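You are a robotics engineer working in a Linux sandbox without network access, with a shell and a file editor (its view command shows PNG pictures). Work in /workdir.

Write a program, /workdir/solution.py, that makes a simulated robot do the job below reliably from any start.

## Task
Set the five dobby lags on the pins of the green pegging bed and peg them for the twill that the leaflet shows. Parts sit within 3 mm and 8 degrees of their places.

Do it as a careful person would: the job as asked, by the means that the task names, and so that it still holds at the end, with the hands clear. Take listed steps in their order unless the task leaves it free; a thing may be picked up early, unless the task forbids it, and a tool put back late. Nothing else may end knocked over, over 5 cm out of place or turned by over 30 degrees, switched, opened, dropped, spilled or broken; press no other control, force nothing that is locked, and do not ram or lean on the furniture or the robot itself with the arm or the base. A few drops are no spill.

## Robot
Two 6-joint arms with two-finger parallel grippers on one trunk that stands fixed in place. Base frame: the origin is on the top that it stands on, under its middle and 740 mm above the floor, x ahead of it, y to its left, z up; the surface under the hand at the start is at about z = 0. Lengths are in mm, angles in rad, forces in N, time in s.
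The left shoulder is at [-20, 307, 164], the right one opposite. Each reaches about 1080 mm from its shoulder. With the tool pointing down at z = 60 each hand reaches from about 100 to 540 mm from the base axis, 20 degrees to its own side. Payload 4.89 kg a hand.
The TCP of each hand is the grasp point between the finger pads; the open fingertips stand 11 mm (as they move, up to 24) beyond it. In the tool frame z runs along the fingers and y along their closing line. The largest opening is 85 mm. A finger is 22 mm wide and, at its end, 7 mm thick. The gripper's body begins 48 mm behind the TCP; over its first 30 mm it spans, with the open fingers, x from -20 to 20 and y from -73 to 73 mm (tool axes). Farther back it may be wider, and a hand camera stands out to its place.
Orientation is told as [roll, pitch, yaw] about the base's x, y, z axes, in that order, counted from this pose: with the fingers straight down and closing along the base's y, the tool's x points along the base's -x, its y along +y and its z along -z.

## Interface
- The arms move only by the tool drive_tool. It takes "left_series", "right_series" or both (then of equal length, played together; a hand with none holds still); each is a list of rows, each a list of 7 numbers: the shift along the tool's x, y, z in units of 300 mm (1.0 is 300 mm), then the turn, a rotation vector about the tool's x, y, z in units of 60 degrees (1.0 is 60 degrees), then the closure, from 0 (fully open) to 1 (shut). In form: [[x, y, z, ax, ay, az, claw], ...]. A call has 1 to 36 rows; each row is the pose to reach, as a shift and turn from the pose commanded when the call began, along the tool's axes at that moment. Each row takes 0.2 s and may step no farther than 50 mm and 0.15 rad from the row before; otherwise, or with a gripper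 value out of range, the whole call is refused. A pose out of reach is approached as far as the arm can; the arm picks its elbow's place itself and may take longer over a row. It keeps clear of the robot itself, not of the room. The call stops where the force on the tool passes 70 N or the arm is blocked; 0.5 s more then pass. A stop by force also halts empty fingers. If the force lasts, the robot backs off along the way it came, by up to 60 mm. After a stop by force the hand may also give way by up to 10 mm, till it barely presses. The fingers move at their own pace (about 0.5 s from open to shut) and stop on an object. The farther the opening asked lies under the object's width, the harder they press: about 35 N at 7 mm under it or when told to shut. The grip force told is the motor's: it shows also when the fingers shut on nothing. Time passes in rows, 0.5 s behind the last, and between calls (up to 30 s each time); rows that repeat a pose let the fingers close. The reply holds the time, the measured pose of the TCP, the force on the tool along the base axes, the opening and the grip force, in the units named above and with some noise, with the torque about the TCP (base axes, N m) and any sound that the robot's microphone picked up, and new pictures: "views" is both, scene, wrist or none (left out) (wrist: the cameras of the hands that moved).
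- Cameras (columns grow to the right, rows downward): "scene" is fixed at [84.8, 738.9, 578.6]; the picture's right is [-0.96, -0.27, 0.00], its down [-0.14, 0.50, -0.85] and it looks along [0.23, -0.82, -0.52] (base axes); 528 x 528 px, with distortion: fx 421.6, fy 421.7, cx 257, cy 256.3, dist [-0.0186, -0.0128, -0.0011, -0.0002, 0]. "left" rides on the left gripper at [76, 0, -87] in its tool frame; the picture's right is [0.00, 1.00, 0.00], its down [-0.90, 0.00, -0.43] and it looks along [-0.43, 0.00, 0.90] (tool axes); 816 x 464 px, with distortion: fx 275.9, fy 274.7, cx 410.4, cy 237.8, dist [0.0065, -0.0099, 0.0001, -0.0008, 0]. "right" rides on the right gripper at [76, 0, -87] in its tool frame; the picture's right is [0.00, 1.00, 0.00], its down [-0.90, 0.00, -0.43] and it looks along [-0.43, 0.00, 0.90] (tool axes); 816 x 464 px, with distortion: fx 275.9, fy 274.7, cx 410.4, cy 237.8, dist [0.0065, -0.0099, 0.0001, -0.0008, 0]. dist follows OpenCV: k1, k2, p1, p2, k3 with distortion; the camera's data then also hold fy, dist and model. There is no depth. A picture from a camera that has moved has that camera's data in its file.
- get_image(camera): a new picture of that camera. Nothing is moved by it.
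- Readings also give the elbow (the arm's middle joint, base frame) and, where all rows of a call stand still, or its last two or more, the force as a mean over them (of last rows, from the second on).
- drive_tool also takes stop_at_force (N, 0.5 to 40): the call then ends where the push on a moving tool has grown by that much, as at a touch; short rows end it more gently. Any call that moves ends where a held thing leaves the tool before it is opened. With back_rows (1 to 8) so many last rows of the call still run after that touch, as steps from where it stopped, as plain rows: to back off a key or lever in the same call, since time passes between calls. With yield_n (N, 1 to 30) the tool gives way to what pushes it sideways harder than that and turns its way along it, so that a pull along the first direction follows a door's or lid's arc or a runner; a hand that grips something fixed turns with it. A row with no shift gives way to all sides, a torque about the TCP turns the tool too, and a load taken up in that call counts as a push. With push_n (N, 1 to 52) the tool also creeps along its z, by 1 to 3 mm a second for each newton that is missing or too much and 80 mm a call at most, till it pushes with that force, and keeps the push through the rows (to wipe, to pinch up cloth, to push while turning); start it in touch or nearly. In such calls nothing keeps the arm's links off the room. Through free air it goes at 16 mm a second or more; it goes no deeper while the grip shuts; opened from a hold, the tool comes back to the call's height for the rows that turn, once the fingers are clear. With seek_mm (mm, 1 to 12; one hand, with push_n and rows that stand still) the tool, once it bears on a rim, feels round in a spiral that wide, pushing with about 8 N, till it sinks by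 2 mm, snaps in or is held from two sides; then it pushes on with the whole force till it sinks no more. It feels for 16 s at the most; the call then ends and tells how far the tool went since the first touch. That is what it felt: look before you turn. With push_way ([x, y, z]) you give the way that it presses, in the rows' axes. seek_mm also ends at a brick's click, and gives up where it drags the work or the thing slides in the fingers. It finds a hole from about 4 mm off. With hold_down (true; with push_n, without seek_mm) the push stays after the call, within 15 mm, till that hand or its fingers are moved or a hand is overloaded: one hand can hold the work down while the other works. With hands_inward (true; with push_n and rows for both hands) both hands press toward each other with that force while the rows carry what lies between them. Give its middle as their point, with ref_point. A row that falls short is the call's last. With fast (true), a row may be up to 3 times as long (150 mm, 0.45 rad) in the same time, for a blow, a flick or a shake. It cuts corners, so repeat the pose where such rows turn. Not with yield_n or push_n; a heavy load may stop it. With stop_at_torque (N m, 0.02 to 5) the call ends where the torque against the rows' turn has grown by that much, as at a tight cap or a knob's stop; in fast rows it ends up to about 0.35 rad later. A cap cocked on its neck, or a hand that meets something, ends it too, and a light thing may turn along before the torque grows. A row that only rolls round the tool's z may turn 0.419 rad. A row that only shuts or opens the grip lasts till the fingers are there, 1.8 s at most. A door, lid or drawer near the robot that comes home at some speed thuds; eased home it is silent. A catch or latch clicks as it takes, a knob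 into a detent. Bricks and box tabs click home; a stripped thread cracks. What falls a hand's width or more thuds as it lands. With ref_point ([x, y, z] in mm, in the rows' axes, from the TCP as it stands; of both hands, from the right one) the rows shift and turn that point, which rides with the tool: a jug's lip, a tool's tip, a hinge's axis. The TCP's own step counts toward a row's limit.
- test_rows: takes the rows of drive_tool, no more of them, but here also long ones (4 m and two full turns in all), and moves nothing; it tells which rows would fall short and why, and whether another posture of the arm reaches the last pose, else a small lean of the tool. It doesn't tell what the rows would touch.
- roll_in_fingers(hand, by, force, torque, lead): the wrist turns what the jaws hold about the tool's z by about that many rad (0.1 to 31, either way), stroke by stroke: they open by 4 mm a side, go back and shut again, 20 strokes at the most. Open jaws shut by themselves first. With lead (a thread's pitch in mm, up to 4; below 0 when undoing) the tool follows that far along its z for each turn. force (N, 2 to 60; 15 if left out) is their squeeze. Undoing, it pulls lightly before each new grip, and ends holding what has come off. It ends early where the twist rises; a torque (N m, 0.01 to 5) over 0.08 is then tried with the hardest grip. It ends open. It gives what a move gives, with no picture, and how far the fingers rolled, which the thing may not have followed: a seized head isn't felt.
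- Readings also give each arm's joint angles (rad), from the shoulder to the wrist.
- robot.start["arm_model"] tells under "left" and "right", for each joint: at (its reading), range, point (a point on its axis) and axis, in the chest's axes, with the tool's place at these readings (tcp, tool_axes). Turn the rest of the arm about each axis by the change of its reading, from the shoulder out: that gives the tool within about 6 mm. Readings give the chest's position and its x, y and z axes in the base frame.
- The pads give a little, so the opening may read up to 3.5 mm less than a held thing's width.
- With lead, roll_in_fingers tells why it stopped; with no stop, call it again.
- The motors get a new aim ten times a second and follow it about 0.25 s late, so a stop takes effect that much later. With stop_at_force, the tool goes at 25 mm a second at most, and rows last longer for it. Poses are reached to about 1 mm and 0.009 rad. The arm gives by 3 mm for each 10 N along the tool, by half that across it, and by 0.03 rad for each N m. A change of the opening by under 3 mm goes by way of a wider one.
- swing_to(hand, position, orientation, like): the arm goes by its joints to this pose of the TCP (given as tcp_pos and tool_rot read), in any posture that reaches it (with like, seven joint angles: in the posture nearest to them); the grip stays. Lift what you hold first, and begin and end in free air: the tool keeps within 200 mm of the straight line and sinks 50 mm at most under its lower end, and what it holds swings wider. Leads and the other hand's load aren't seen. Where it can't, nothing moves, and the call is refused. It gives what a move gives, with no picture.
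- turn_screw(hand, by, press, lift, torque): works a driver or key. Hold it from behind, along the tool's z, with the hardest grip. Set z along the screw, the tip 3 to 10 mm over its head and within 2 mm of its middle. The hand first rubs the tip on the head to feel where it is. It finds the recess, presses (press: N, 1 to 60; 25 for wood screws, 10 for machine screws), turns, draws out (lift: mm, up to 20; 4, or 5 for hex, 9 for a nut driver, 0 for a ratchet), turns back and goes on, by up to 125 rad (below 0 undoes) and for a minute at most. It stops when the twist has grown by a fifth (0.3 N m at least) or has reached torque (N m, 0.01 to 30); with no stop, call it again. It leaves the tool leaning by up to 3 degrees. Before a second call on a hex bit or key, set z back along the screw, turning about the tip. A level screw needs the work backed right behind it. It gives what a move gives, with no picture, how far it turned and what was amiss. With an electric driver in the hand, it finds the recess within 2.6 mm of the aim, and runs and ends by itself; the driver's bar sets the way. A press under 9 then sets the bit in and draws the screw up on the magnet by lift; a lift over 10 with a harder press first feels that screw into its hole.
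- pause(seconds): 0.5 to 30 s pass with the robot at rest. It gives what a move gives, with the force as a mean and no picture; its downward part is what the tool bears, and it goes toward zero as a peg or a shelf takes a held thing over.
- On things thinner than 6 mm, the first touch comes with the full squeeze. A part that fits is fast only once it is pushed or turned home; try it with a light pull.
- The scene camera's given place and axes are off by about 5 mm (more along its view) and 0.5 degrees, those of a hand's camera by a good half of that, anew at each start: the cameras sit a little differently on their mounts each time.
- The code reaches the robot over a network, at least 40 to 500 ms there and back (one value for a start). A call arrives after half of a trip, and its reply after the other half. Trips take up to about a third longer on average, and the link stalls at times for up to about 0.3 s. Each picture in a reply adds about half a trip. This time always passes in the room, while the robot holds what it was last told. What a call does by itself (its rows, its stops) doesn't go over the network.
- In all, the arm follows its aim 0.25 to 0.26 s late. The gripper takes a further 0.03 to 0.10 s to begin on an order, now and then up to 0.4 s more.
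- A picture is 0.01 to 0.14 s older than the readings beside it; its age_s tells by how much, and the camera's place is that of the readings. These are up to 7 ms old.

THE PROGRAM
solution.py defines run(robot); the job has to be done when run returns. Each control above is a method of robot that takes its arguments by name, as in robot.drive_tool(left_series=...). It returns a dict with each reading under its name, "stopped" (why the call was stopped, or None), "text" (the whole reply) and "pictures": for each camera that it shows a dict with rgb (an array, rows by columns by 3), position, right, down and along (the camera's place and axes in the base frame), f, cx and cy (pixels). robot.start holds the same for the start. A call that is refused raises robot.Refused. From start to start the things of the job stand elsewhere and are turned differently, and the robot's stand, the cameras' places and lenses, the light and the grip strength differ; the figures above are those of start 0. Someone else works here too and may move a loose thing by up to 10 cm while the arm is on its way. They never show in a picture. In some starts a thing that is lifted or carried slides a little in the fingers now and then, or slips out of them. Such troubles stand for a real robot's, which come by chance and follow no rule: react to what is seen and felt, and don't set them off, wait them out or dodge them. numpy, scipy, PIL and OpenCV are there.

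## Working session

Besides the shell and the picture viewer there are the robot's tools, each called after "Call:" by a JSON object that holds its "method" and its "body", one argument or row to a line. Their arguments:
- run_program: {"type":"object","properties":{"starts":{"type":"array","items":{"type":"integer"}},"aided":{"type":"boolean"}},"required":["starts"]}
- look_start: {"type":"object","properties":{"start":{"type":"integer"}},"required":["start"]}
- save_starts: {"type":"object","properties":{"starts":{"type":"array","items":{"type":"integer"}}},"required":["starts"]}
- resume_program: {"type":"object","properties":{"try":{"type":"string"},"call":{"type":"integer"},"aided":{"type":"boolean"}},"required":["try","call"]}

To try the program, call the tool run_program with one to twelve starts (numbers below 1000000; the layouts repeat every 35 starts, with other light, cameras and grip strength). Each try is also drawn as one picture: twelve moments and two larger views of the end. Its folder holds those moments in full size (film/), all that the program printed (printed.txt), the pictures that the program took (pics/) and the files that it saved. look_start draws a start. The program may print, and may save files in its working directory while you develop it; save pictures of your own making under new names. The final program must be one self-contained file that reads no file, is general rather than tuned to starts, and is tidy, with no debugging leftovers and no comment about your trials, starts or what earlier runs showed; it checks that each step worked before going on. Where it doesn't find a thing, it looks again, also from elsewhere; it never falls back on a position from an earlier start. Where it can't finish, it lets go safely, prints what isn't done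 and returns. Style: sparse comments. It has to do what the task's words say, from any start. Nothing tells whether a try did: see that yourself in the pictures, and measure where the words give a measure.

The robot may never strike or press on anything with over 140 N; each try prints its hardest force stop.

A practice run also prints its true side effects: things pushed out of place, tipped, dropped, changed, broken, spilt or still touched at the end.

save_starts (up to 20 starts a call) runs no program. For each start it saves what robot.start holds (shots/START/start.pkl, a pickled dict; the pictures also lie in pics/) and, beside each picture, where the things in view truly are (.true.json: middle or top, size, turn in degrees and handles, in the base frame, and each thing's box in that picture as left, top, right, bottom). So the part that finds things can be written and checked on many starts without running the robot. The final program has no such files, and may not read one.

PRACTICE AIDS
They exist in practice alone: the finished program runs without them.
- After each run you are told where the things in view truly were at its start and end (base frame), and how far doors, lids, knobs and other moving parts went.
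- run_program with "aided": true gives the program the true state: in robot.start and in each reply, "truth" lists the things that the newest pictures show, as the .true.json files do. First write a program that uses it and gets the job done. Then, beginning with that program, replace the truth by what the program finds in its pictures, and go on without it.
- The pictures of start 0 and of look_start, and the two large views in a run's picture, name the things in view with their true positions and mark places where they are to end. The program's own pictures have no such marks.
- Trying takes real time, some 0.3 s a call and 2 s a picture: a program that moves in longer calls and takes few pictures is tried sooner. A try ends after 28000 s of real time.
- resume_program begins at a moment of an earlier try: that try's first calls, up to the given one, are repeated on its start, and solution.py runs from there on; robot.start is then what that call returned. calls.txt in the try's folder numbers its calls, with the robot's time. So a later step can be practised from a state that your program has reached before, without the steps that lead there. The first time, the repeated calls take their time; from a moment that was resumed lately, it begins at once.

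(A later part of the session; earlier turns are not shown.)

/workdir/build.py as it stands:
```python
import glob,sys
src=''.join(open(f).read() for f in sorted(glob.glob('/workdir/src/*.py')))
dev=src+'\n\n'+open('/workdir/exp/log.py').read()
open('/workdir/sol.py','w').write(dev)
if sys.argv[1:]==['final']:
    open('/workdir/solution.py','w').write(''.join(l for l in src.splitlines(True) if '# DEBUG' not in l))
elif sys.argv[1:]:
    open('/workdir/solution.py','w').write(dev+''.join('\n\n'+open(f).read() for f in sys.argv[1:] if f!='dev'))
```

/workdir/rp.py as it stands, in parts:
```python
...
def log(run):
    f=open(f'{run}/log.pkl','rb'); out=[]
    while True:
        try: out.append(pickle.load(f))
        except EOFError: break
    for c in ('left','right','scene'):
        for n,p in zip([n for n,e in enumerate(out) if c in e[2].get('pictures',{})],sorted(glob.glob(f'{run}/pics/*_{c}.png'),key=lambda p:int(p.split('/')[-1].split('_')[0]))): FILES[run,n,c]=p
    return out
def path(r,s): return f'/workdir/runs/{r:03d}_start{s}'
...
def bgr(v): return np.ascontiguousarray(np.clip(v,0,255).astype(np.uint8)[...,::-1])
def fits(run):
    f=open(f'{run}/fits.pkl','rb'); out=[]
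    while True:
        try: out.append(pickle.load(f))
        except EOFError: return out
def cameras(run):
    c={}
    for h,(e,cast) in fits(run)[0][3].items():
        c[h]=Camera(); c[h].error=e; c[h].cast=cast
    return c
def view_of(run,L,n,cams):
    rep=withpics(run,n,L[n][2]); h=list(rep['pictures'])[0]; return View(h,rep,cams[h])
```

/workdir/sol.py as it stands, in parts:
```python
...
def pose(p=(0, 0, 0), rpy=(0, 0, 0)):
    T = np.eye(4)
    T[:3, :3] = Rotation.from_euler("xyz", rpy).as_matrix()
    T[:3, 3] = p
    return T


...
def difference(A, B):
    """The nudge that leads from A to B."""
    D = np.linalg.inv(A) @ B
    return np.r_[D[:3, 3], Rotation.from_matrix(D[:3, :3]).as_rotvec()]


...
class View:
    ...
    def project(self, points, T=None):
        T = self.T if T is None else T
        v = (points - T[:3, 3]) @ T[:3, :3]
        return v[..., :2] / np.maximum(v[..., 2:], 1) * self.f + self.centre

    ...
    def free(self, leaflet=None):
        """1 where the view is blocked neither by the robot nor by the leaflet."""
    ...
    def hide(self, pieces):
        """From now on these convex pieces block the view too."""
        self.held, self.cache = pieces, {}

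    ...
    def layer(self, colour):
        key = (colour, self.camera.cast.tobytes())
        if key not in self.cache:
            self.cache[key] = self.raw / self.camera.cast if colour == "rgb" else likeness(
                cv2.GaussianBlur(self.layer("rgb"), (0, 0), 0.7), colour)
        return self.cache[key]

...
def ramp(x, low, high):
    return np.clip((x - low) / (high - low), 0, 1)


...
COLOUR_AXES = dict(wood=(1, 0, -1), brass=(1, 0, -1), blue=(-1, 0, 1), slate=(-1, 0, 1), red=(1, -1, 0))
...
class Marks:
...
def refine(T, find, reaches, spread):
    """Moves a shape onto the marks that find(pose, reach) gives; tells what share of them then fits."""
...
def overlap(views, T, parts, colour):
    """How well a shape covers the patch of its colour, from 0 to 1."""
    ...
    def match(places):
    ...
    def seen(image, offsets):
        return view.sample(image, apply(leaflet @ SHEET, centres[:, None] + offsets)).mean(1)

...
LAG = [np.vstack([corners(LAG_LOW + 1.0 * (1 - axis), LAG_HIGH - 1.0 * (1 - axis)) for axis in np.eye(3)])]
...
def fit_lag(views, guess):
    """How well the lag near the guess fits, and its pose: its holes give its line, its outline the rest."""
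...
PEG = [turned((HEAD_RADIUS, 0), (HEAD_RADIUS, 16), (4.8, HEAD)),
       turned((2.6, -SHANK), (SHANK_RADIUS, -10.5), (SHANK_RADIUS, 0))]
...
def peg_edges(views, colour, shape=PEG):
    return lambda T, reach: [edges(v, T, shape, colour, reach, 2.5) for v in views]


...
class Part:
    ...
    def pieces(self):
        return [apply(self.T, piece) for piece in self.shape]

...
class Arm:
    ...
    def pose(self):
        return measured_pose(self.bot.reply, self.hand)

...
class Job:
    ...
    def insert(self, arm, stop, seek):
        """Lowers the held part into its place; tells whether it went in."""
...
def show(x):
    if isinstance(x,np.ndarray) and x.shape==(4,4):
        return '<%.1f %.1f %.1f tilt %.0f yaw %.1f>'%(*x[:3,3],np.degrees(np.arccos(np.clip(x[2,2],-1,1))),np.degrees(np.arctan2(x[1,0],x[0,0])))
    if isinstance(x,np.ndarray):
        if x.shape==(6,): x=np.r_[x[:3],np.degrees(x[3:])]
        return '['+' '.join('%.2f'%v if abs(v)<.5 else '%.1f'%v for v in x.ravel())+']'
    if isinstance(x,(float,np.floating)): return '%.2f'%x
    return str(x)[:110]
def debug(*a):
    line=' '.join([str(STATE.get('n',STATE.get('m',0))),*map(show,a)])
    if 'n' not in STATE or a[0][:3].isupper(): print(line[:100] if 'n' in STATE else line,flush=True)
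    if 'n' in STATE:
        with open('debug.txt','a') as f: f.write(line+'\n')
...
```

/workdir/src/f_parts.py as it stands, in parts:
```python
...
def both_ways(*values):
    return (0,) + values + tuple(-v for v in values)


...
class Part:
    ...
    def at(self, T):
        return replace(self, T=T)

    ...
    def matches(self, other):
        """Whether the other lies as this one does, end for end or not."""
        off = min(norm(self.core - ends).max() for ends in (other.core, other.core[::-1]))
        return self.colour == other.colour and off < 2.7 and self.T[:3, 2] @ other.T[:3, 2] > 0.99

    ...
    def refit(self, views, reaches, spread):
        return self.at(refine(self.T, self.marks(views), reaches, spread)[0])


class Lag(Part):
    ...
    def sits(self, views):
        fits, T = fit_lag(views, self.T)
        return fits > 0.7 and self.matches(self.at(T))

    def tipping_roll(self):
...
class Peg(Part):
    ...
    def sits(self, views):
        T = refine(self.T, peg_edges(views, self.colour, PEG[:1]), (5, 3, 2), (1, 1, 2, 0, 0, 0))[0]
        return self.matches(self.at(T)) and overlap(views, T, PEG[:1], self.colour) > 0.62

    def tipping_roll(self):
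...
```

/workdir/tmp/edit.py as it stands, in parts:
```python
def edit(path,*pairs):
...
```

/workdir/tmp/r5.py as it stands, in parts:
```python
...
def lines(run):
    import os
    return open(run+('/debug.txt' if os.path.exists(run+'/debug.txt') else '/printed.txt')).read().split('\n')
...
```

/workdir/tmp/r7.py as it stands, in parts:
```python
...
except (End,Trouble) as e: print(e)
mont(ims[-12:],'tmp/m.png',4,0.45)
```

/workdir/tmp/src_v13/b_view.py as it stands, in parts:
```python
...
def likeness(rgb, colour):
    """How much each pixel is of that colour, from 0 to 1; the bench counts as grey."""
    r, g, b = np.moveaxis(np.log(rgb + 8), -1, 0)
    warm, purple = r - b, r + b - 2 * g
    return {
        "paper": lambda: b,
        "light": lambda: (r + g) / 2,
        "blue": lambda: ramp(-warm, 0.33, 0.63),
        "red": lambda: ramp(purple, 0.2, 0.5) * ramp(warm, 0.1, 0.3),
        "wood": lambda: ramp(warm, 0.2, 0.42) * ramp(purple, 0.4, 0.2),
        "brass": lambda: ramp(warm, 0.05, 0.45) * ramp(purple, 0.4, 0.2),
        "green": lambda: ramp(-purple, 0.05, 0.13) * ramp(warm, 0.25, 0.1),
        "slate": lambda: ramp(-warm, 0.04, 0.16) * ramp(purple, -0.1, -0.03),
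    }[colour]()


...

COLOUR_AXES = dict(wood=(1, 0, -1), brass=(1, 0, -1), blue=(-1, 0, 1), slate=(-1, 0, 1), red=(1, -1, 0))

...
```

```bash
cd /workdir && cat rp.py tmp/r10.py tmp/edit.py; cat tmp/t23.py
```

```text
"""Replays a run's log through the current code, as long as the calls agree."""
import pickle,sys,cv2,numpy as np,glob
sys.path.insert(0,'/workdir')
import sol
from sol import *
from mont import mont
FILES={}
def log(run):
    f=open(f'{run}/log.pkl','rb'); out=[]
    while True:
        try: out.append(pickle.load(f))
        except EOFError: break
    for c in ('left','right','scene'):
        for n,p in zip([n for n,e in enumerate(out) if c in e[2].get('pictures',{})],sorted(glob.glob(f'{run}/pics/*_{c}.png'),key=lambda p:int(p.split('/')[-1].split('_')[0]))): FILES[run,n,c]=p
    return out
def path(r,s): return f'/workdir/runs/{r:03d}_start{s}'
def withpics(run,n,rep):
    rep=dict(rep); rep['pictures']={k:dict(p,rgb=np.ascontiguousarray(cv2.imread(FILES[run,n,k])[...,::-1])) for k,p in rep.get('pictures',{}).items()}
    return rep
class End(BaseException): pass
class Replay:
    class Refused(Exception): pass
    def __init__(s,run,until=10**9,strict=True):
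        s.run=run; s.L=log(run); s.n=0; s.until=until; s.start=withpics(run,0,s.L[0][2]); s.strict=strict
    def __getattr__(s,name):
        def call(**kw):
            if s.n+1>min(s.until,len(s.L)-1): raise End('end at %d'%s.n)
            n,k,rep=s.L[s.n+1]
            same=n==name and k.keys()==kw.keys() and all(np.shape(k[a])==np.shape(kw[a]) and np.allclose(k[a],kw[a],atol=2e-3) for a in k if 'series' in a)
            if not same and s.strict: raise End('diverged at %d'%(s.n+1))
            s.n+=1; sol.STATE['m']=s.n
            if 'refused' in rep: raise s.Refused(rep['refused'])
            return withpics(s.run,s.n,rep)
        return call
def bgr(v): return np.ascontiguousarray(np.clip(v,0,255).astype(np.uint8)[...,::-1])
def fits(run):
    f=open(f'{run}/fits.pkl','rb'); out=[]
    while True:
        try: out.append(pickle.load(f))
        except EOFError: return out
def cameras(run):
    c={}
    for h,(e,cast) in fits(run)[0][3].items():
        c[h]=Camera(); c[h].error=e; c[h].cast=cast
    return c
def view_of(run,L,n,cams):
    rep=withpics(run,n,L[n][2]); h=list(rep['pictures'])[0]; return View(h,rep,cams[h])
import sys,re,time; sys.path.insert(0,'/workdir'); sys.path.insert(0,'/workdir/tmp')
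from rp import *
from r5 import lines
sol.debug=lambda *a:None
N={}; t0=time.time()
for run in sys.argv[1:]:
    L=log(run); cams=cameras(run); F={}
    for n,c,T,_ in fits(run): F[n]=(c,T)
    seated=[]
    for l in lines(run):
        m=re.match(r'(\d+)\s+(load|check)',l)
        if not m: continue
        n=int(m[1]); part=(Lag if F[n][0]=='wood' else Peg)(*F[n]); v=view_of(run,L,n,cams)
        if m[2]=='check':
            v.hide([p.pieces[0] for p in seated if isinstance(p,Peg)]); ok=part.sits([v]); seated.append(part)
        else: ok=part.followed(v,[p for p in seated if p.colour==part.colour]) is part
        k=(m[2],type(part).__name__); N.setdefault(k,[]).append(ok)
        if not ok: print(run[-8:],l[:120])
print({k:(len(v),len(v)-sum(v)) for k,v in N.items()},time.time()-t0)
def edit(path,*pairs):
    s=open(path).read()
    for a,b in pairs:
        if isinstance(a,tuple):
            i=s.index(a[0]); j=s.index(a[1],i) if a[1] else len(s); s=s[:i]+b+s[j:]
        else:
            assert s.count(a)==1,(path,a,s.count(a)); s=s.replace(a,b)
    open(path,'w').write(s)
import sys,time,pickle; sys.path.insert(0,'.')
from sol import *
np.set_printoptions(suppress=True,linewidth=200)
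B=pickle.load(open('tmp/bench.pkl','rb'))
def lean(T): return int(np.degrees(np.arccos(min(1,-T[2,2]))))*(1 if T[2,0]>=0 else -1)
for n,(b,L,wall,reply) in B.items():
    if sys.argv[1:] and str(n) not in sys.argv[1:]: continue
    class R: start=reply
    bot=Bot(R); bot.room=room_solids(L,wall); arms=list(bot.arms.values()); out=[]; t00=time.time()
    for part in sorted(b.loose,key=lambda p:(isinstance(p,Peg),p.T[2,2]<.9 and isinstance(p,Peg),-p.T[2,3])):
        for k in range(3):
            t=time.time(); g=choose_grasp(b,part,arms); name=f"{part.colour[0]}{part.T[:3,3].round().astype(int)}t{int(np.degrees(np.arccos(min(1,part.T[2,2]))))}"
            if g is None: out.append(name+' NONE'); break
            held=part.seen_from(g.T).gripped(); b.loose.remove(part)
            if g.place:
                w=way_in(b,g.arm,held,b.open_places(part),b.solids()); w.place.filled=True
                if g.cost>2.5 or w.cost>2.5 or lean(g.T): out.append(f"{name} {g.arm.hand[0]} c{g.cost:.1f}+{w.cost:.1f} o{g.opening:.0f} lean{lean(g.T)}/{lean(w.T)} {time.time()-t:.1f}s")
                break
            g.arm.load=held; s=choose_spot(b,g.arm,g.width,arms); g.arm.load=None
            out.append(f"{name} ASIDE {g.arm.hand[0]} c{g.cost:.1f} w{g.width} o{g.opening:.0f} lean{lean(g.T)} {time.time()-t:.1f}s")
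            part=held.at(s.T@held.T).at_rest(); b.loose.append(part)
    print(n,f'{time.time()-t00:.0f}s'); print('   '+'\n   '.join(out))
```

```bash
cd /workdir && cat tmp/r5.py | head -30; tail -40 runs/013_start112/debug.txt; ls runs | tail -30
```

```text
import sys,re,time; sys.path.insert(0,'/workdir')
from rp import *
np.set_printoptions(suppress=True,linewidth=200,precision=1)
def lines(run):
    import os
    return open(run+('/debug.txt' if os.path.exists(run+'/debug.txt') else '/printed.txt')).read().split('\n')
def pegerr(T,t):
    c=apply(T,[(0,0,2.5)])[0]; return np.r_[c-t['centre'],np.degrees(np.arccos(np.clip(T[2,2],-1,1)))-t['tilt']].round(1)
if __name__=='__main__':
  E=[];t0=time.time()
  for run in sys.argv[1:]:
    L=log(run); cams=cameras(run); pics=[n for n,e in enumerate(L) if e[2].get('pictures')]
    for l in lines(run):
        m=re.match(r'(\d+) inspect (blue|red) <(\S+) (\S+) (\S+) tilt (\S+)',l)
        if not m: continue
        n=int(m[1]); ns=[k for k in pics if k<=n][-2:]; V=[view_of(run,L,k,cams) for k in ns]; p=np.array([m[3],m[4],m[5]],float)
        tr={(t['name'],tuple(t['centre'])):t for k in ns for t in L[k][2].get('truth',[]) if 'dobby peg' in t['name']}.values()
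        P=find_pegs(V,Area(None,p[:2]-75,p[:2]+75),[])
        for q in P:
            c=[t for t in tr if q.colour in t['name']]
            e=min((pegerr(q.T,t) for t in c),key=lambda e:norm(e[:3])) if c else np.full(4,99)
            tgt=norm(q.T[:2,3]-p[:2])<8
            if tgt and norm(e[:3])<15: E.append(e)
            if norm(e[:3])>1.8 or abs(e[3])>6: print(run[-10:],n,'target' if tgt else '',q.colour,show(q.T),e,'%.2f'%q.cover(V))
        if not any(norm(q.T[:2,3]-p[:2])<8 for q in P): print('MISSED',run,n)
  E=np.array(E); print(len(E),E.mean(0),E.std(0),np.abs(E).max(0),time.time()-t0)
256   shut 13.10 [-0.40 0.20 -0.6]
257   load 13.10 0.34 0.33 [0.7 0.29 0.02] TRUE [0.5 0.42 0.27] tilt 1
258   load 13.10 0.25 0.25 [0.8 0.36 0.00] TRUE [0.19 -0.45 -0.12] tilt 0
258   bed 0.92 [0.26 -0.09 0.00 0.00 0.00 -0.09]
261   near [-0.21 0.18 -0.12 0.17 0.00 0.07]
262   in the blue peg in hole 2 of lag 2 0.81 [-0.47 -1.0 -0.28] [-0.40 -1.5 2.2] None
265   check the blue peg in hole 2 of lag 2 0.45 0.47 [-0.04 -0.42 -2.5 0.00 0.00] TRUE [1.1 0.06 0.5] tilt 0
267 inspect red <279.7 -291.9 12.5 tilt 0 yaw 0.0> 0.87
267 take right 0.92 30.50 12.50 <281.2 -286.1 40.3 tilt 180 yaw -105.0> the red peg in hole 6 of lag 4
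268   hover 0.86 [0.26 0.5 -0.11]
272   down 0.27 [-0.40 -0.30 0.00] [0.47 0.6 -0.27 -0.29 -0.12 0.29]
273   shut 12.80 [-0.5 -0.6 0.40]
274   load 12.80 0.73 0.76 [-0.01 -0.7 -0.04] TRUE [-0.49 0.26 1.1] tilt 0
275   load 12.80 0.61 0.60 [0.28 -0.08 0.00] TRUE [-0.19 -0.43 0.8] tilt 0
275   bed 0.64 [0.40 0.6 0.00 0.00 0.00 -0.17]
278   near [0.17 0.07 -0.14 -0.06 0.00 -0.04]
279   in the red peg in hole 6 of lag 4 0.57 [0.23 -0.47 -0.7] [-0.40 -0.7 3.5] None
282   check the red peg in hole 6 of lag 4 0.81 0.84 [0.06 -0.38 -1.6 0.00 0.00] TRUE [0.6 -0.8 0.5] tilt 0
284 inspect blue <276.4 -259.7 13.0 tilt 0 yaw 0.0> 0.85
284 take right 0.07 30.50 12.50 <276.4 -259.7 40.8 tilt 180 yaw -135.0> the blue peg in hole 1 of lag 1
285   hover 0.84 [0.32 0.17 -0.08]
288   down 0.70 [0.30 0.00 0.7] [0.20 -0.32 -0.7 -0.11 -0.00 0.08]
289   shut 12.60 [0.5 -0.30 0.6]
290   load 12.60 0.25 0.25 [0.06 0.00 0.00] 
292   load 12.60 0.27 0.26 [0.8 0.33 0.02] 
292   bed 0.86 [0.38 0.07 0.00 0.00 0.00 -0.05]
294   near [0.42 0.6 0.20 -0.06 0.06 -0.16]
295   in the blue peg in hole 1 of lag 1 0.93 [0.8 0.8 -0.10] [1.5 -0.6 5.2] None
298   check the blue peg in hole 1 of lag 1 0.46 0.46 [-0.09 -0.11 0.19 0.00 0.00] 
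301 inspect blue <186.4 -203.4 13.4 tilt 0 yaw 0.0> 0.88
301 take left 0.58 30.50 12.50 <186.4 -203.4 41.2 tilt 180 yaw 150.0> the blue peg in hole 1 of lag 5
302   hover 0.89 [0.08 -0.34 -0.03]
306   down -0.14 [0.40 0.00 -0.5] [0.7 0.40 0.14 -0.11 0.29 0.02]
307   shut 12.90 [0.10 -1.1 -0.20]
308   load 12.90 0.56 0.56 [-0.26 -0.16 0.02] TRUE [0.6 -0.19 -0.7] tilt 0
309   load 12.90 0.08 0.08 [0.39 0.23 -0.02] TRUE [0.30 -0.01 -0.04] tilt 0
309   bed 0.80 [0.23 -0.5 0.00 0.00 0.00 -0.12]
311   near [0.18 -0.02 0.06 -0.11 -0.11 0.06]
312   in the blue peg in hole 1 of lag 5 0.34 [-0.05 0.09 0.34] [-2.5 0.00 7.8] None
315   check the blue peg in hole 1 of lag 5 0.58 0.58 [0.35 0.30 0.07 0.00 0.00] TRUE [0.8 0.5 0.5] tilt 0
009_start8
010_start0
010_start11
010_start12
010_start18
010_start19
010_start28
010_start30
010_start34
010_start5
010_start6
011_start0
012_start1
012_start11
012_start2
012_start3
012_start5
012_start8
013_start104
013_start106
013_start107
013_start109
013_start112
013_start114
013_start115
013_start117
013_start118
013_start119
013_start121
013_start124
```

```bash
cd /workdir && python3 - <<'E'
import sys; sys.path.insert(0,'tmp')
from edit import edit
edit('src/f_parts.py',
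("""        fits, T = fit_lag(views, self.T)
        return fits > 0.7 and self.matches(self.at(T))
""","""        seen = self.refit(views, (5, 3, 2), (0.7, 0.7, 4, 0, 0.05, 0))
        covers = [overlap(views, seen.T @ pose((x, 0, 0)), LAG, "wood") for x in both_ways(28)]
        debug("  sits", difference(self.T, seen.T), np.array(covers))  # DEBUG
        return self.matches(seen) and covers[0] > max(0.7, max(covers) - 0.02)
"""))
E
python3 build.py
cat > tmp/r11.py <<'E'
# sits: good single views, negative controls, final views
import sys,re,time; sys.path.insert(0,'/workdir'); sys.path.insert(0,'/workdir/tmp')
from rp import *
from r5 import lines
np.set_printoptions(suppress=True,linewidth=200,precision=2)
LAST=[]
sol.debug=lambda *a:LAST.append(a)
N={}; t0=time.time()
for run in sys.argv[1:]:
    L=log(run); cams=cameras(run); F={}
    for n,c,T,_ in fits(run): F[n]=(c,T)
    seated=[]
    for l in lines(run):
        m=re.match(r'(\d+)\s+(check)',l)
        if not m: continue
        n=int(m[1]); part=(Lag if F[n][0]=='wood' else Peg)(*F[n])
        if not isinstance(part,Lag): continue
        v=view_of(run,L,n,cams)
        for name,D in dict(good=np.eye(4),up=pose((0,0,-10)),tilt=pose((0,0,-5),(0,0.05,0)),along=pose((28,0,0)),side=pose((0,6,0))).items():
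            ok=part.at(part.T@D).sits([v]); N.setdefault(name,[]).append(ok)
            if ok!=(name=='good'): print(run[-8:],n,name,show(LAST[-1][1]),LAST[-1][2])
print({k:(len(v),sum(v)) for k,v in N.items()},time.time()-t0)
E
python3 tmp/r11.py runs/012_start* runs/013_start*; grep -n "bed again" runs/013_start*/debug.txt | head -20
```

```text
_start11 50 along [-0.48 -0.17 1.4 0.00 0.7 0.00] [0.91 0.91 0.92]
2_start2 60 along [0.13 0.04 1.3 -0.00 0.8 -0.00] [0.88 0.88 0.9 ]
2_start2 109 along [-0.17 0.49 1.0 -0.00 0.7 0.00] [0.88 0.88 0.9 ]
2_start5 47 along [-0.47 -0.35 0.7 0.00 -0.03 0.00] [0.9  0.9  0.92]
2_start5 66 along [-0.44 0.02 0.6 0.00 -0.07 0.00] [0.9  0.9  0.92]
2_start8 98 along [-0.36 0.18 0.9 0.00 -0.7 -0.00] [0.89 0.89 0.9 ]
start104 115 along [-0.39 0.01 0.27 -0.00 -0.02 0.00] [0.89 0.89 0.91]
start109 50 along [-0.6 0.23 0.11 0.00 0.44 -0.00] [0.87 0.88 0.89]
start109 68 along [-0.6 0.35 -0.04 0.00 0.47 -0.00] [0.91 0.91 0.92]
start109 86 along [-1.0 0.9 0.6 -0.00 0.8 -0.00] [0.91 0.91 0.92]
start115 69 along [-0.00 0.41 0.8 0.00 0.6 -0.00] [0.89 0.88 0.91]
start115 106 along [0.29 0.16 1.3 0.00 -0.7 -0.00] [0.91 0.91 0.92]
start117 130 side [0.41 -2.2 -0.36 -0.00 -0.31 -0.00] [0.75 0.74 0.58]
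start118 51 along [-0.6 0.23 1.0 -0.00 -0.01 -0.00] [0.9  0.91 0.92]
start118 83 along [-0.49 0.29 1.0 -0.00 -0.29 -0.00] [0.9  0.91 0.92]
start118 98 along [-0.6 0.17 0.6 -0.00 -0.47 -0.00] [0.9  0.9  0.91]
start124 49 along [-0.8 0.49 0.27 0.00 0.9 0.00] [0.91 0.92 0.93]
{'good': (88, np.int64(88)), 'up': (88, np.int64(0)), 'tilt': (88, np.int64(0)), 'along': (88, np.int64(16)), 'side': (88, np.int64(1))} 39.128594636917114
runs/013_start106/debug.txt:199:345   bed again 0.82 [-0.03 -0.6 0.00 0.00 0.00 -0.01]
runs/013_start114/debug.txt:195:283   bed again 0.83 [0.44 -0.6 0.00 0.00 0.00 -0.12]
runs/013_start117/debug.txt:201:332   bed again 0.82 [-0.10 0.02 0.00 0.00 0.00 -0.07]
runs/013_start124/debug.txt:166:281   bed again 0.90 [-0.45 0.24 0.00 0.00 0.00 -0.03]
```

```bash
cd /workdir && cat mont.py; cat > tmp/r12.py <<'E'
import sys,re,time; sys.path.insert(0,'/workdir'); sys.path.insert(0,'/workdir/tmp')
from rp import *
from r5 import lines
np.set_printoptions(suppress=True,linewidth=200,precision=2)
sol.debug=lambda *a:None
N={}; t0=time.time(); ims=[]
for run in sys.argv[1:]:
    L=log(run); cams=cameras(run); F={}
    for n,c,T,_ in fits(run): F[n]=(c,T)
    seated=[]
    for l in lines(run):
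        m=re.match(r'(\d+)\s+(check)',l)
        if not m: continue
        n=int(m[1]); part=(Lag if F[n][0]=='wood' else Peg)(*F[n])
        if not isinstance(part,Peg): continue
        v=view_of(run,L,n,cams); v.hide([p.pieces[0] for p in seated]); seated.append(part)
        for name,D in dict(good=np.eye(4),up=pose((0,0,-10)),up6=pose((0,0,-6)),side=pose((0,5,0))).items():
            ok=part.at(part.T@D).sits([v]); N.setdefault(name,[]).append(ok)
            if name=='good' and not ok:
                T = refine(part.T, peg_edges([v], part.colour, PEG[:1]), (5, 3, 2), (1, 1, 2, 0, 0, 0))[0]
                print(run[-8:],n,show(difference(part.T,T)),'%.2f'%overlap([v],T,PEG[:1],part.colour))
                c=v.project(part.middle).astype(int); im=bgr(v.layer('rgb')*1.0); 
                lk=np.repeat((v.layer(part.colour)*255*(0.4+0.6*v.free())).astype(np.uint8)[...,None],3,2)
                for i in (im,lk):
                    i=cv2.resize(i[c[1]-45:c[1]+45,c[0]-45:c[0]+45],None,fx=2.5,fy=2.5,interpolation=cv2.INTER_CUBIC); ims.append(i)
print({k:(len(v),int(sum(v))) for k,v in N.items()},time.time()-t0)
if ims:
    while len(ims)%6: ims.append(ims[0]*0)
    cv2.imwrite('tmp/m.png',np.vstack([np.hstack(ims[k:k+6]) for k in range(0,len(ims),6)]))
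E
python3 tmp/r12.py runs/012_start* runs/013_start*
```

```text
import sys,cv2,numpy as np
def mont(files,out,cols,scale=1.0,labels=None):
    ims=[cv2.imread(f) if isinstance(f,str) else f for f in files]
    ims=[cv2.resize(i,None,fx=scale,fy=scale,interpolation=cv2.INTER_AREA if scale<1 else cv2.INTER_CUBIC) for i in ims]
    h=max(i.shape[0] for i in ims);w=max(i.shape[1] for i in ims)
    rows=(len(ims)+cols-1)//cols
    M=np.zeros((rows*h,cols*w,3),np.uint8)
    for k,i in enumerate(ims):
        r,c=divmod(k,cols); M[r*h:r*h+i.shape[0],c*w:c*w+i.shape[1]]=i
        if labels: cv2.putText(M,str(labels[k]),(c*w+3,r*h+15),0,0.5,(0,255,255),1)
    cv2.imwrite(out,M)
if __name__=='__main__':
    mont(sys.argv[4:],sys.argv[1],int(sys.argv[2]),float(sys.argv[3]),[f.split('/')[-1][:12] if 'shots' not in f else f.split('/')[1] for f in sys.argv[4:]])
start106 211 [0.30 0.06 0.15 0.00 0.00 -0.00] 0.56
start106 351 [0.43 0.01 -0.7 0.00 0.00 0.00] 0.56
start112 144 [-0.7 -0.40 -0.49 0.00 0.00 0.00] 0.59
start112 159 [-1.1 0.07 0.00 0.00 0.00 0.00] 0.53
start112 171 [-0.7 -0.5 -0.39 0.00 0.00 0.00] 0.57
start112 186 [-0.40 0.00 -1.4 0.00 0.00 0.00] 0.60
start112 201 [-1.1 0.29 -0.30 0.00 0.00 0.00] 0.53
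start112 217 [-0.17 -0.10 -0.8 0.00 0.00 0.00] 0.49
start112 265 [-0.6 -0.36 -0.21 0.00 0.00 0.00] 0.49
start112 298 [-1.3 -0.02 1.0 0.00 0.00 0.00] 0.49
start114 289 [0.10 0.7 0.37 0.00 0.00 0.00] 0.24
start119 205 [0.5 0.9 0.41 0.00 0.00 -0.00] 0.62
start124 320 [-0.04 0.03 -0.08 0.00 0.00 -0.00] 0.53
{'good': (203, 190), 'up': (203, 10), 'up6': (203, 27), 'side': (203, 6)} 36.187429428100586
```

View /workdir/tmp/m.png

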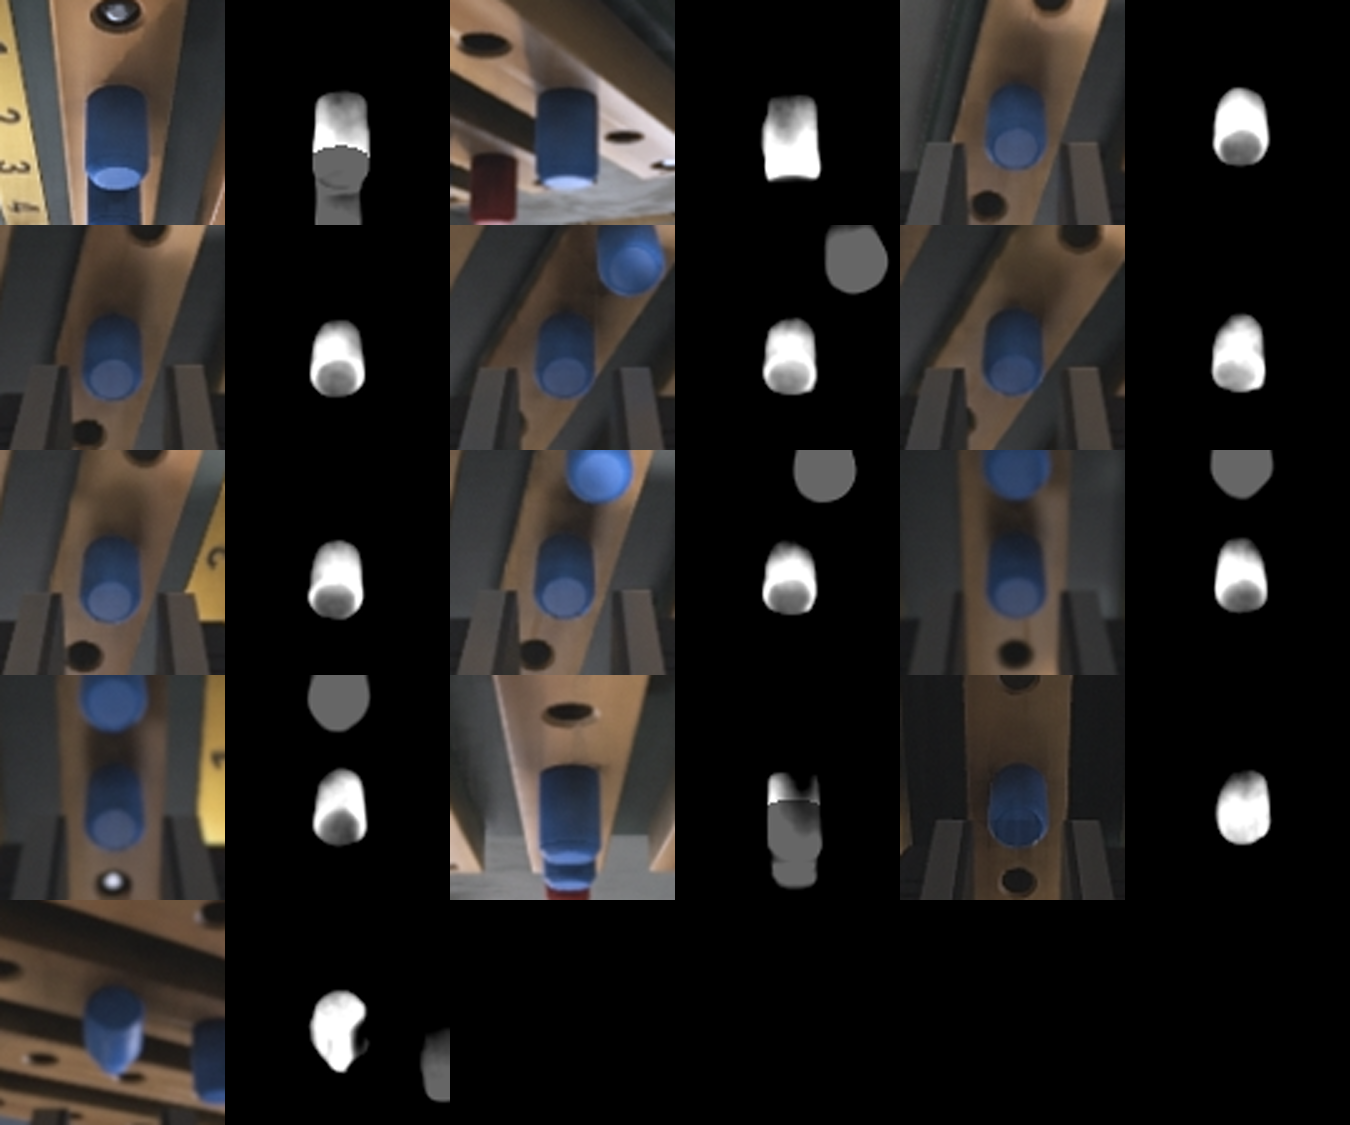

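```bash
cd /workdir && cat > tmp/r13.py <<'E'
import sys,re,time; sys.path.insert(0,'/workdir'); sys.path.insert(0,'/workdir/tmp')
from rp import *
from r5 import lines
np.set_printoptions(suppress=True,linewidth=200,precision=2)
sol.debug=lambda *a:None
old=sol.likeness
def lk(rgb,colour):
    r,g,b=np.moveaxis(np.log(rgb+8),-1,0); warm,purple=r-b,r+b-2*g
    if colour=='blue2': return ramp(-warm,0.15,0.35)
    if colour=='red2': return ramp(purple,0.15,0.35)*ramp(warm,0.0,0.2)
    return old(rgb,colour)
sol.likeness=lk; sol.COLOUR_AXES.update(blue2=(-1,0,1),red2=(1,-1,0))
N={}; t0=time.time()
for run in sys.argv[1:]:
    L=log(run); cams=cameras(run); F={}
    for n,c,T,_ in fits(run): F[n]=(c,T)
    seated=[]
    for l in lines(run):
        m=re.match(r'(\d+)\s+(check)',l)
        if not m: continue
        n=int(m[1]); part=(Lag if F[n][0]=='wood' else Peg)(*F[n])
        if not isinstance(part,Peg): continue
        v=view_of(run,L,n,cams); v.hide([p.pieces[0] for p in seated]); seated.append(part)
        bad=run.endswith('124') and n==320
        for name,D in dict(good=np.eye(4),up=pose((0,0,-10)),up6=pose((0,0,-6)),side=pose((0,5,0))).items():
            if bad: 
                if name!='good': continue
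                name='BAD'
            p=part.at(part.T@D)
            for c in ('','2'):
                T = refine(p.T, peg_edges([v], part.colour+c, PEG[:1]), (5, 3, 2), (1, 1, 2, 0, 0, 0))[0]
                N.setdefault((name,part.colour,c),[]).append((p.matches(p.at(T))*overlap([v],T,PEG[:1],part.colour+c)))
for k in sorted(N): print(k,len(N[k]),np.sort(N[k])[:6] if k[0]=='good' else np.sort(N[k])[::-1][[0,1,2,4,8,16] if len(N[k])>17 else [0]])
E
python3 tmp/r13.py runs/012_start* runs/013_start*
```

```text
('BAD', 'blue', '') 1 [0.53]
('BAD', 'blue', '2') 1 [0.73]
('good', 'blue', '') 168 [0.24 0.49 0.49 0.49 0.53 0.53]
('good', 'blue', '2') 168 [0.6  0.73 0.75 0.76 0.82 0.83]
('good', 'red', '') 34 [0.85 0.86 0.86 0.86 0.86 0.87]
('good', 'red', '2') 34 [0.9  0.91 0.91 0.91 0.91 0.92]
('side', 'blue', '') 168 [0.92 0.77 0.76 0.63 0.53 0.48]
('side', 'blue', '2') 168 [0.94 0.84 0.82 0.75 0.57 0.48]
('side', 'red', '') 34 [0.59 0.5  0.48 0.42 0.   0.  ]
('side', 'red', '2') 34 [0.56 0.55 0.52 0.43 0.   0.  ]
('up', 'blue', '') 168 [0.94 0.92 0.89 0.88 0.61 0.52]
('up', 'blue', '2') 168 [0.94 0.94 0.93 0.92 0.57 0.51]
('up', 'red', '') 34 [0.91 0.87 0.57 0.52 0.   0.  ]
('up', 'red', '2') 34 [0.86 0.8  0.59 0.55 0.   0.  ]
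('up6', 'blue', '') 168 [0.9  0.88 0.87 0.86 0.85 0.75]
('up6', 'blue', '2') 168 [0.96 0.95 0.95 0.95 0.93 0.63]
('up6', 'red', '') 34 [0.92 0.91 0.91 0.9  0.   0.  ]
('up6', 'red', '2') 34 [0.93 0.93 0.92 0.84 0.   0.  ]
```

```bash
cd /workdir && python3 - <<'E'
import sys; sys.path.insert(0,'tmp')
from edit import edit
edit('src/f_parts.py',
("""        T = refine(self.T, peg_edges(views, self.colour, PEG[:1]), (5, 3, 2), (1, 1, 2, 0, 0, 0))[0]
        return self.matches(self.at(T)) and overlap(views, T, PEG[:1], self.colour) > 0.62
""","""        colour = "bluish" if self.colour == "blue" else self.colour  # the wood around dulls it
        T = refine(self.T, peg_edges(views, colour, PEG[:1]), (5, 3, 2), (1, 1, 2, 0, 0, 0))[0]
        debug("  sits", difference(self.T, T)[:3], overlap(views, T, PEG[:1], colour))  # DEBUG
        return self.matches(self.at(T)) and overlap(views, T, PEG[:1], colour) > 0.75
"""))
edit('src/b_view.py',
("""        "red": lambda""","""        "bluish": lambda: ramp(-warm, 0.15, 0.35),
        "red": lambda"""),
("""COLOUR_AXES = dict(wood=(1, 0, -1), brass=(1, 0, -1), blue=(-1, 0, 1), slate=(-1, 0, 1), red=(1, -1, 0))""",
"""COLOUR_AXES = dict(wood=(1, 0, -1), brass=(1, 0, -1), red=(1, -1, 0),
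                   blue=(-1, 0, 1), bluish=(-1, 0, 1), slate=(-1, 0, 1))"""))
E
python3 build.py; tail -8 runs/013_start106/debug.txt; tail -5 runs/013_start107/debug.txt; grep -n "def check_all\|def work" -A25 tmp/src_v13/p_job.py | head -70
```

```text
341   load 12.70 0.79 0.81 [1.2 -0.42 -0.03] TRUE [-0.34 -0.04 0.01] tilt 90
343   load 12.70 0.14 0.14 [0.6 -0.11 -0.04] TRUE [-1.3 -0.05 -0.40] tilt 1
343   bed 0.12 [0.07 0.09 0.00 0.00 0.00 0.23]
345   bed again 0.82 [-0.03 -0.6 0.00 0.00 0.00 -0.01]
346   load 12.70 0.14 0.14 [0.46 -0.39 -0.03] TRUE [-0.16 -0.6 -0.34] tilt 0
347   near [0.49 -0.6 -0.08 -0.22 -0.07 0.08]
348   in the blue peg in hole 5 of lag 5 3.57 [-0.8 0.24 1.0] [-0.5 0.30 0.8] stopped in row 7 (right hand): the force on the tool changed by as much as was asked; the commanded pose now l
351   check the blue peg in hole 5 of lag 5 0.42 0.43 [0.15 0.17 -1.0 0.00 0.00] TRUE [0.25 0.03 0.5] tilt 0
342   load 12.60 0.79 0.80 [-0.19 -0.09 -0.02] TRUE [0.09 -0.5 0.12] tilt 0
342   bed 0.86 [0.28 -0.02 0.00 0.00 0.00 -0.05]
343   near [0.15 0.13 -0.08 -0.23 0.11 -0.12]
344   in the blue peg in hole 3 of lag 2 0.24 [0.8 -0.32 0.18] [0.30 -0.20 2.7] None
347   check the blue peg in hole 3 of lag 2 0.80 0.79 [-0.14 -0.10 0.44 0.00 0.00] TRUE [-0.9 0.20 0.5] tilt 0
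344:    def work(self):
345-        self.eyes.get_bearings()
346-        searches = 0
347-        for _ in range(70):
348-            if all(place.filled for place in self.bench.places):
349-                return
350-            part = self.next_part()
351-            if part is None:
352-                searches += 1
353-                if searches > 4:
354-                    raise Trouble("no more parts that can be taken were found")
355-                debug("SEARCH")  # DEBUG
356-                self.eyes.search(self.last_seen, self.next_part)
357-                continue
358-            part.tries += 1
359-            try:
360-                self.bring(part)
361-            except (Trouble, self.bot.robot.Refused) as trouble:
362-                debug("TROUBLE", trouble, self.bot.reply["stopped"])  # DEBUG
363-                self.free_hands()
364-                with suppress(Trouble):
365-                    self.eyes.look_round(self.last_seen)
366-
367-
368-def run(robot):
369-    robot = logged(robot)  # DEBUG
```

```bash
cd /workdir && sed -i 's/g=choose_grasp(b,part,arms)/g=choose_grasp(b,part,arms,b.solids(without=part))/; s/part=held.at(s.T@held.T).at_rest(); b.loose.append(part)/part=held.at(s.T@held.T); part=part.at_rest(b.floor(part.middle)); b.loose.append(part)/' tmp/t23.py && (timeout 550 python3 tmp/t23.py $(seq 0 2 34) > tmp/t23a.txt 2>&1 & timeout 550 python3 tmp/t23.py $(seq 1 2 34) > tmp/t23b.txt 2>&1; wait); grep -c . tmp/t23a.txt tmp/t23b.txt; grep -h "NONE\|ASIDE\|^[0-9]\|Error\|line" tmp/t23a.txt tmp/t23b.txt | tr '\n' ';' | cut -c1-5000
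```

```text
tmp/t23a.txt:44
tmp/t23b.txt:33
0 20s;6 47s;   b[ 301 -227   17]t90 ASIDE l c5.8 w32 o50 lean0 16.6s;   b[ 323 -424    7]t99 ASIDE r c2.7 w12.5 o30 lean17 11.2s;8 18s;12 31s;   b[ 277 -398   11]t116 ASIDE l c5.4 w12.5 o30 lean0 12.2s;18 23s;28 21s;30 21s;34 20s;1 34s;   b[ 362 -341   16]t90 ASIDE r c3.4 w12.5 o30 lean0 13.7s;5 49s;   r[ 421 -426   14]t90 ASIDE r c3.0 w12.5 o30 lean0 19.1s;   b[ 370 -426   14]t90 ASIDE r c6.2 w32 o50 lean0 14.1s;11 17s;19 76s;   b[ 424 -405   16]t90 ASIDE r c6.7 w32 o50 lean0 19.8s;   b[ 374 -455   15]t90 ASIDE r c1.4 w12.5 o30 lean0 18.1s;   b[ 462 -477   13]t119 ASIDE r c1.6 w12.5 o30 lean-34 12.2s;25 27s;   b[  80 -193   32]t132 ASIDE r c2.1 w12.5 o30 lean-45 6.0s;
```

```bash
cd /workdir && python3 build.py dev && cp -r src tmp/src_v14
```

```text
(no output)
```

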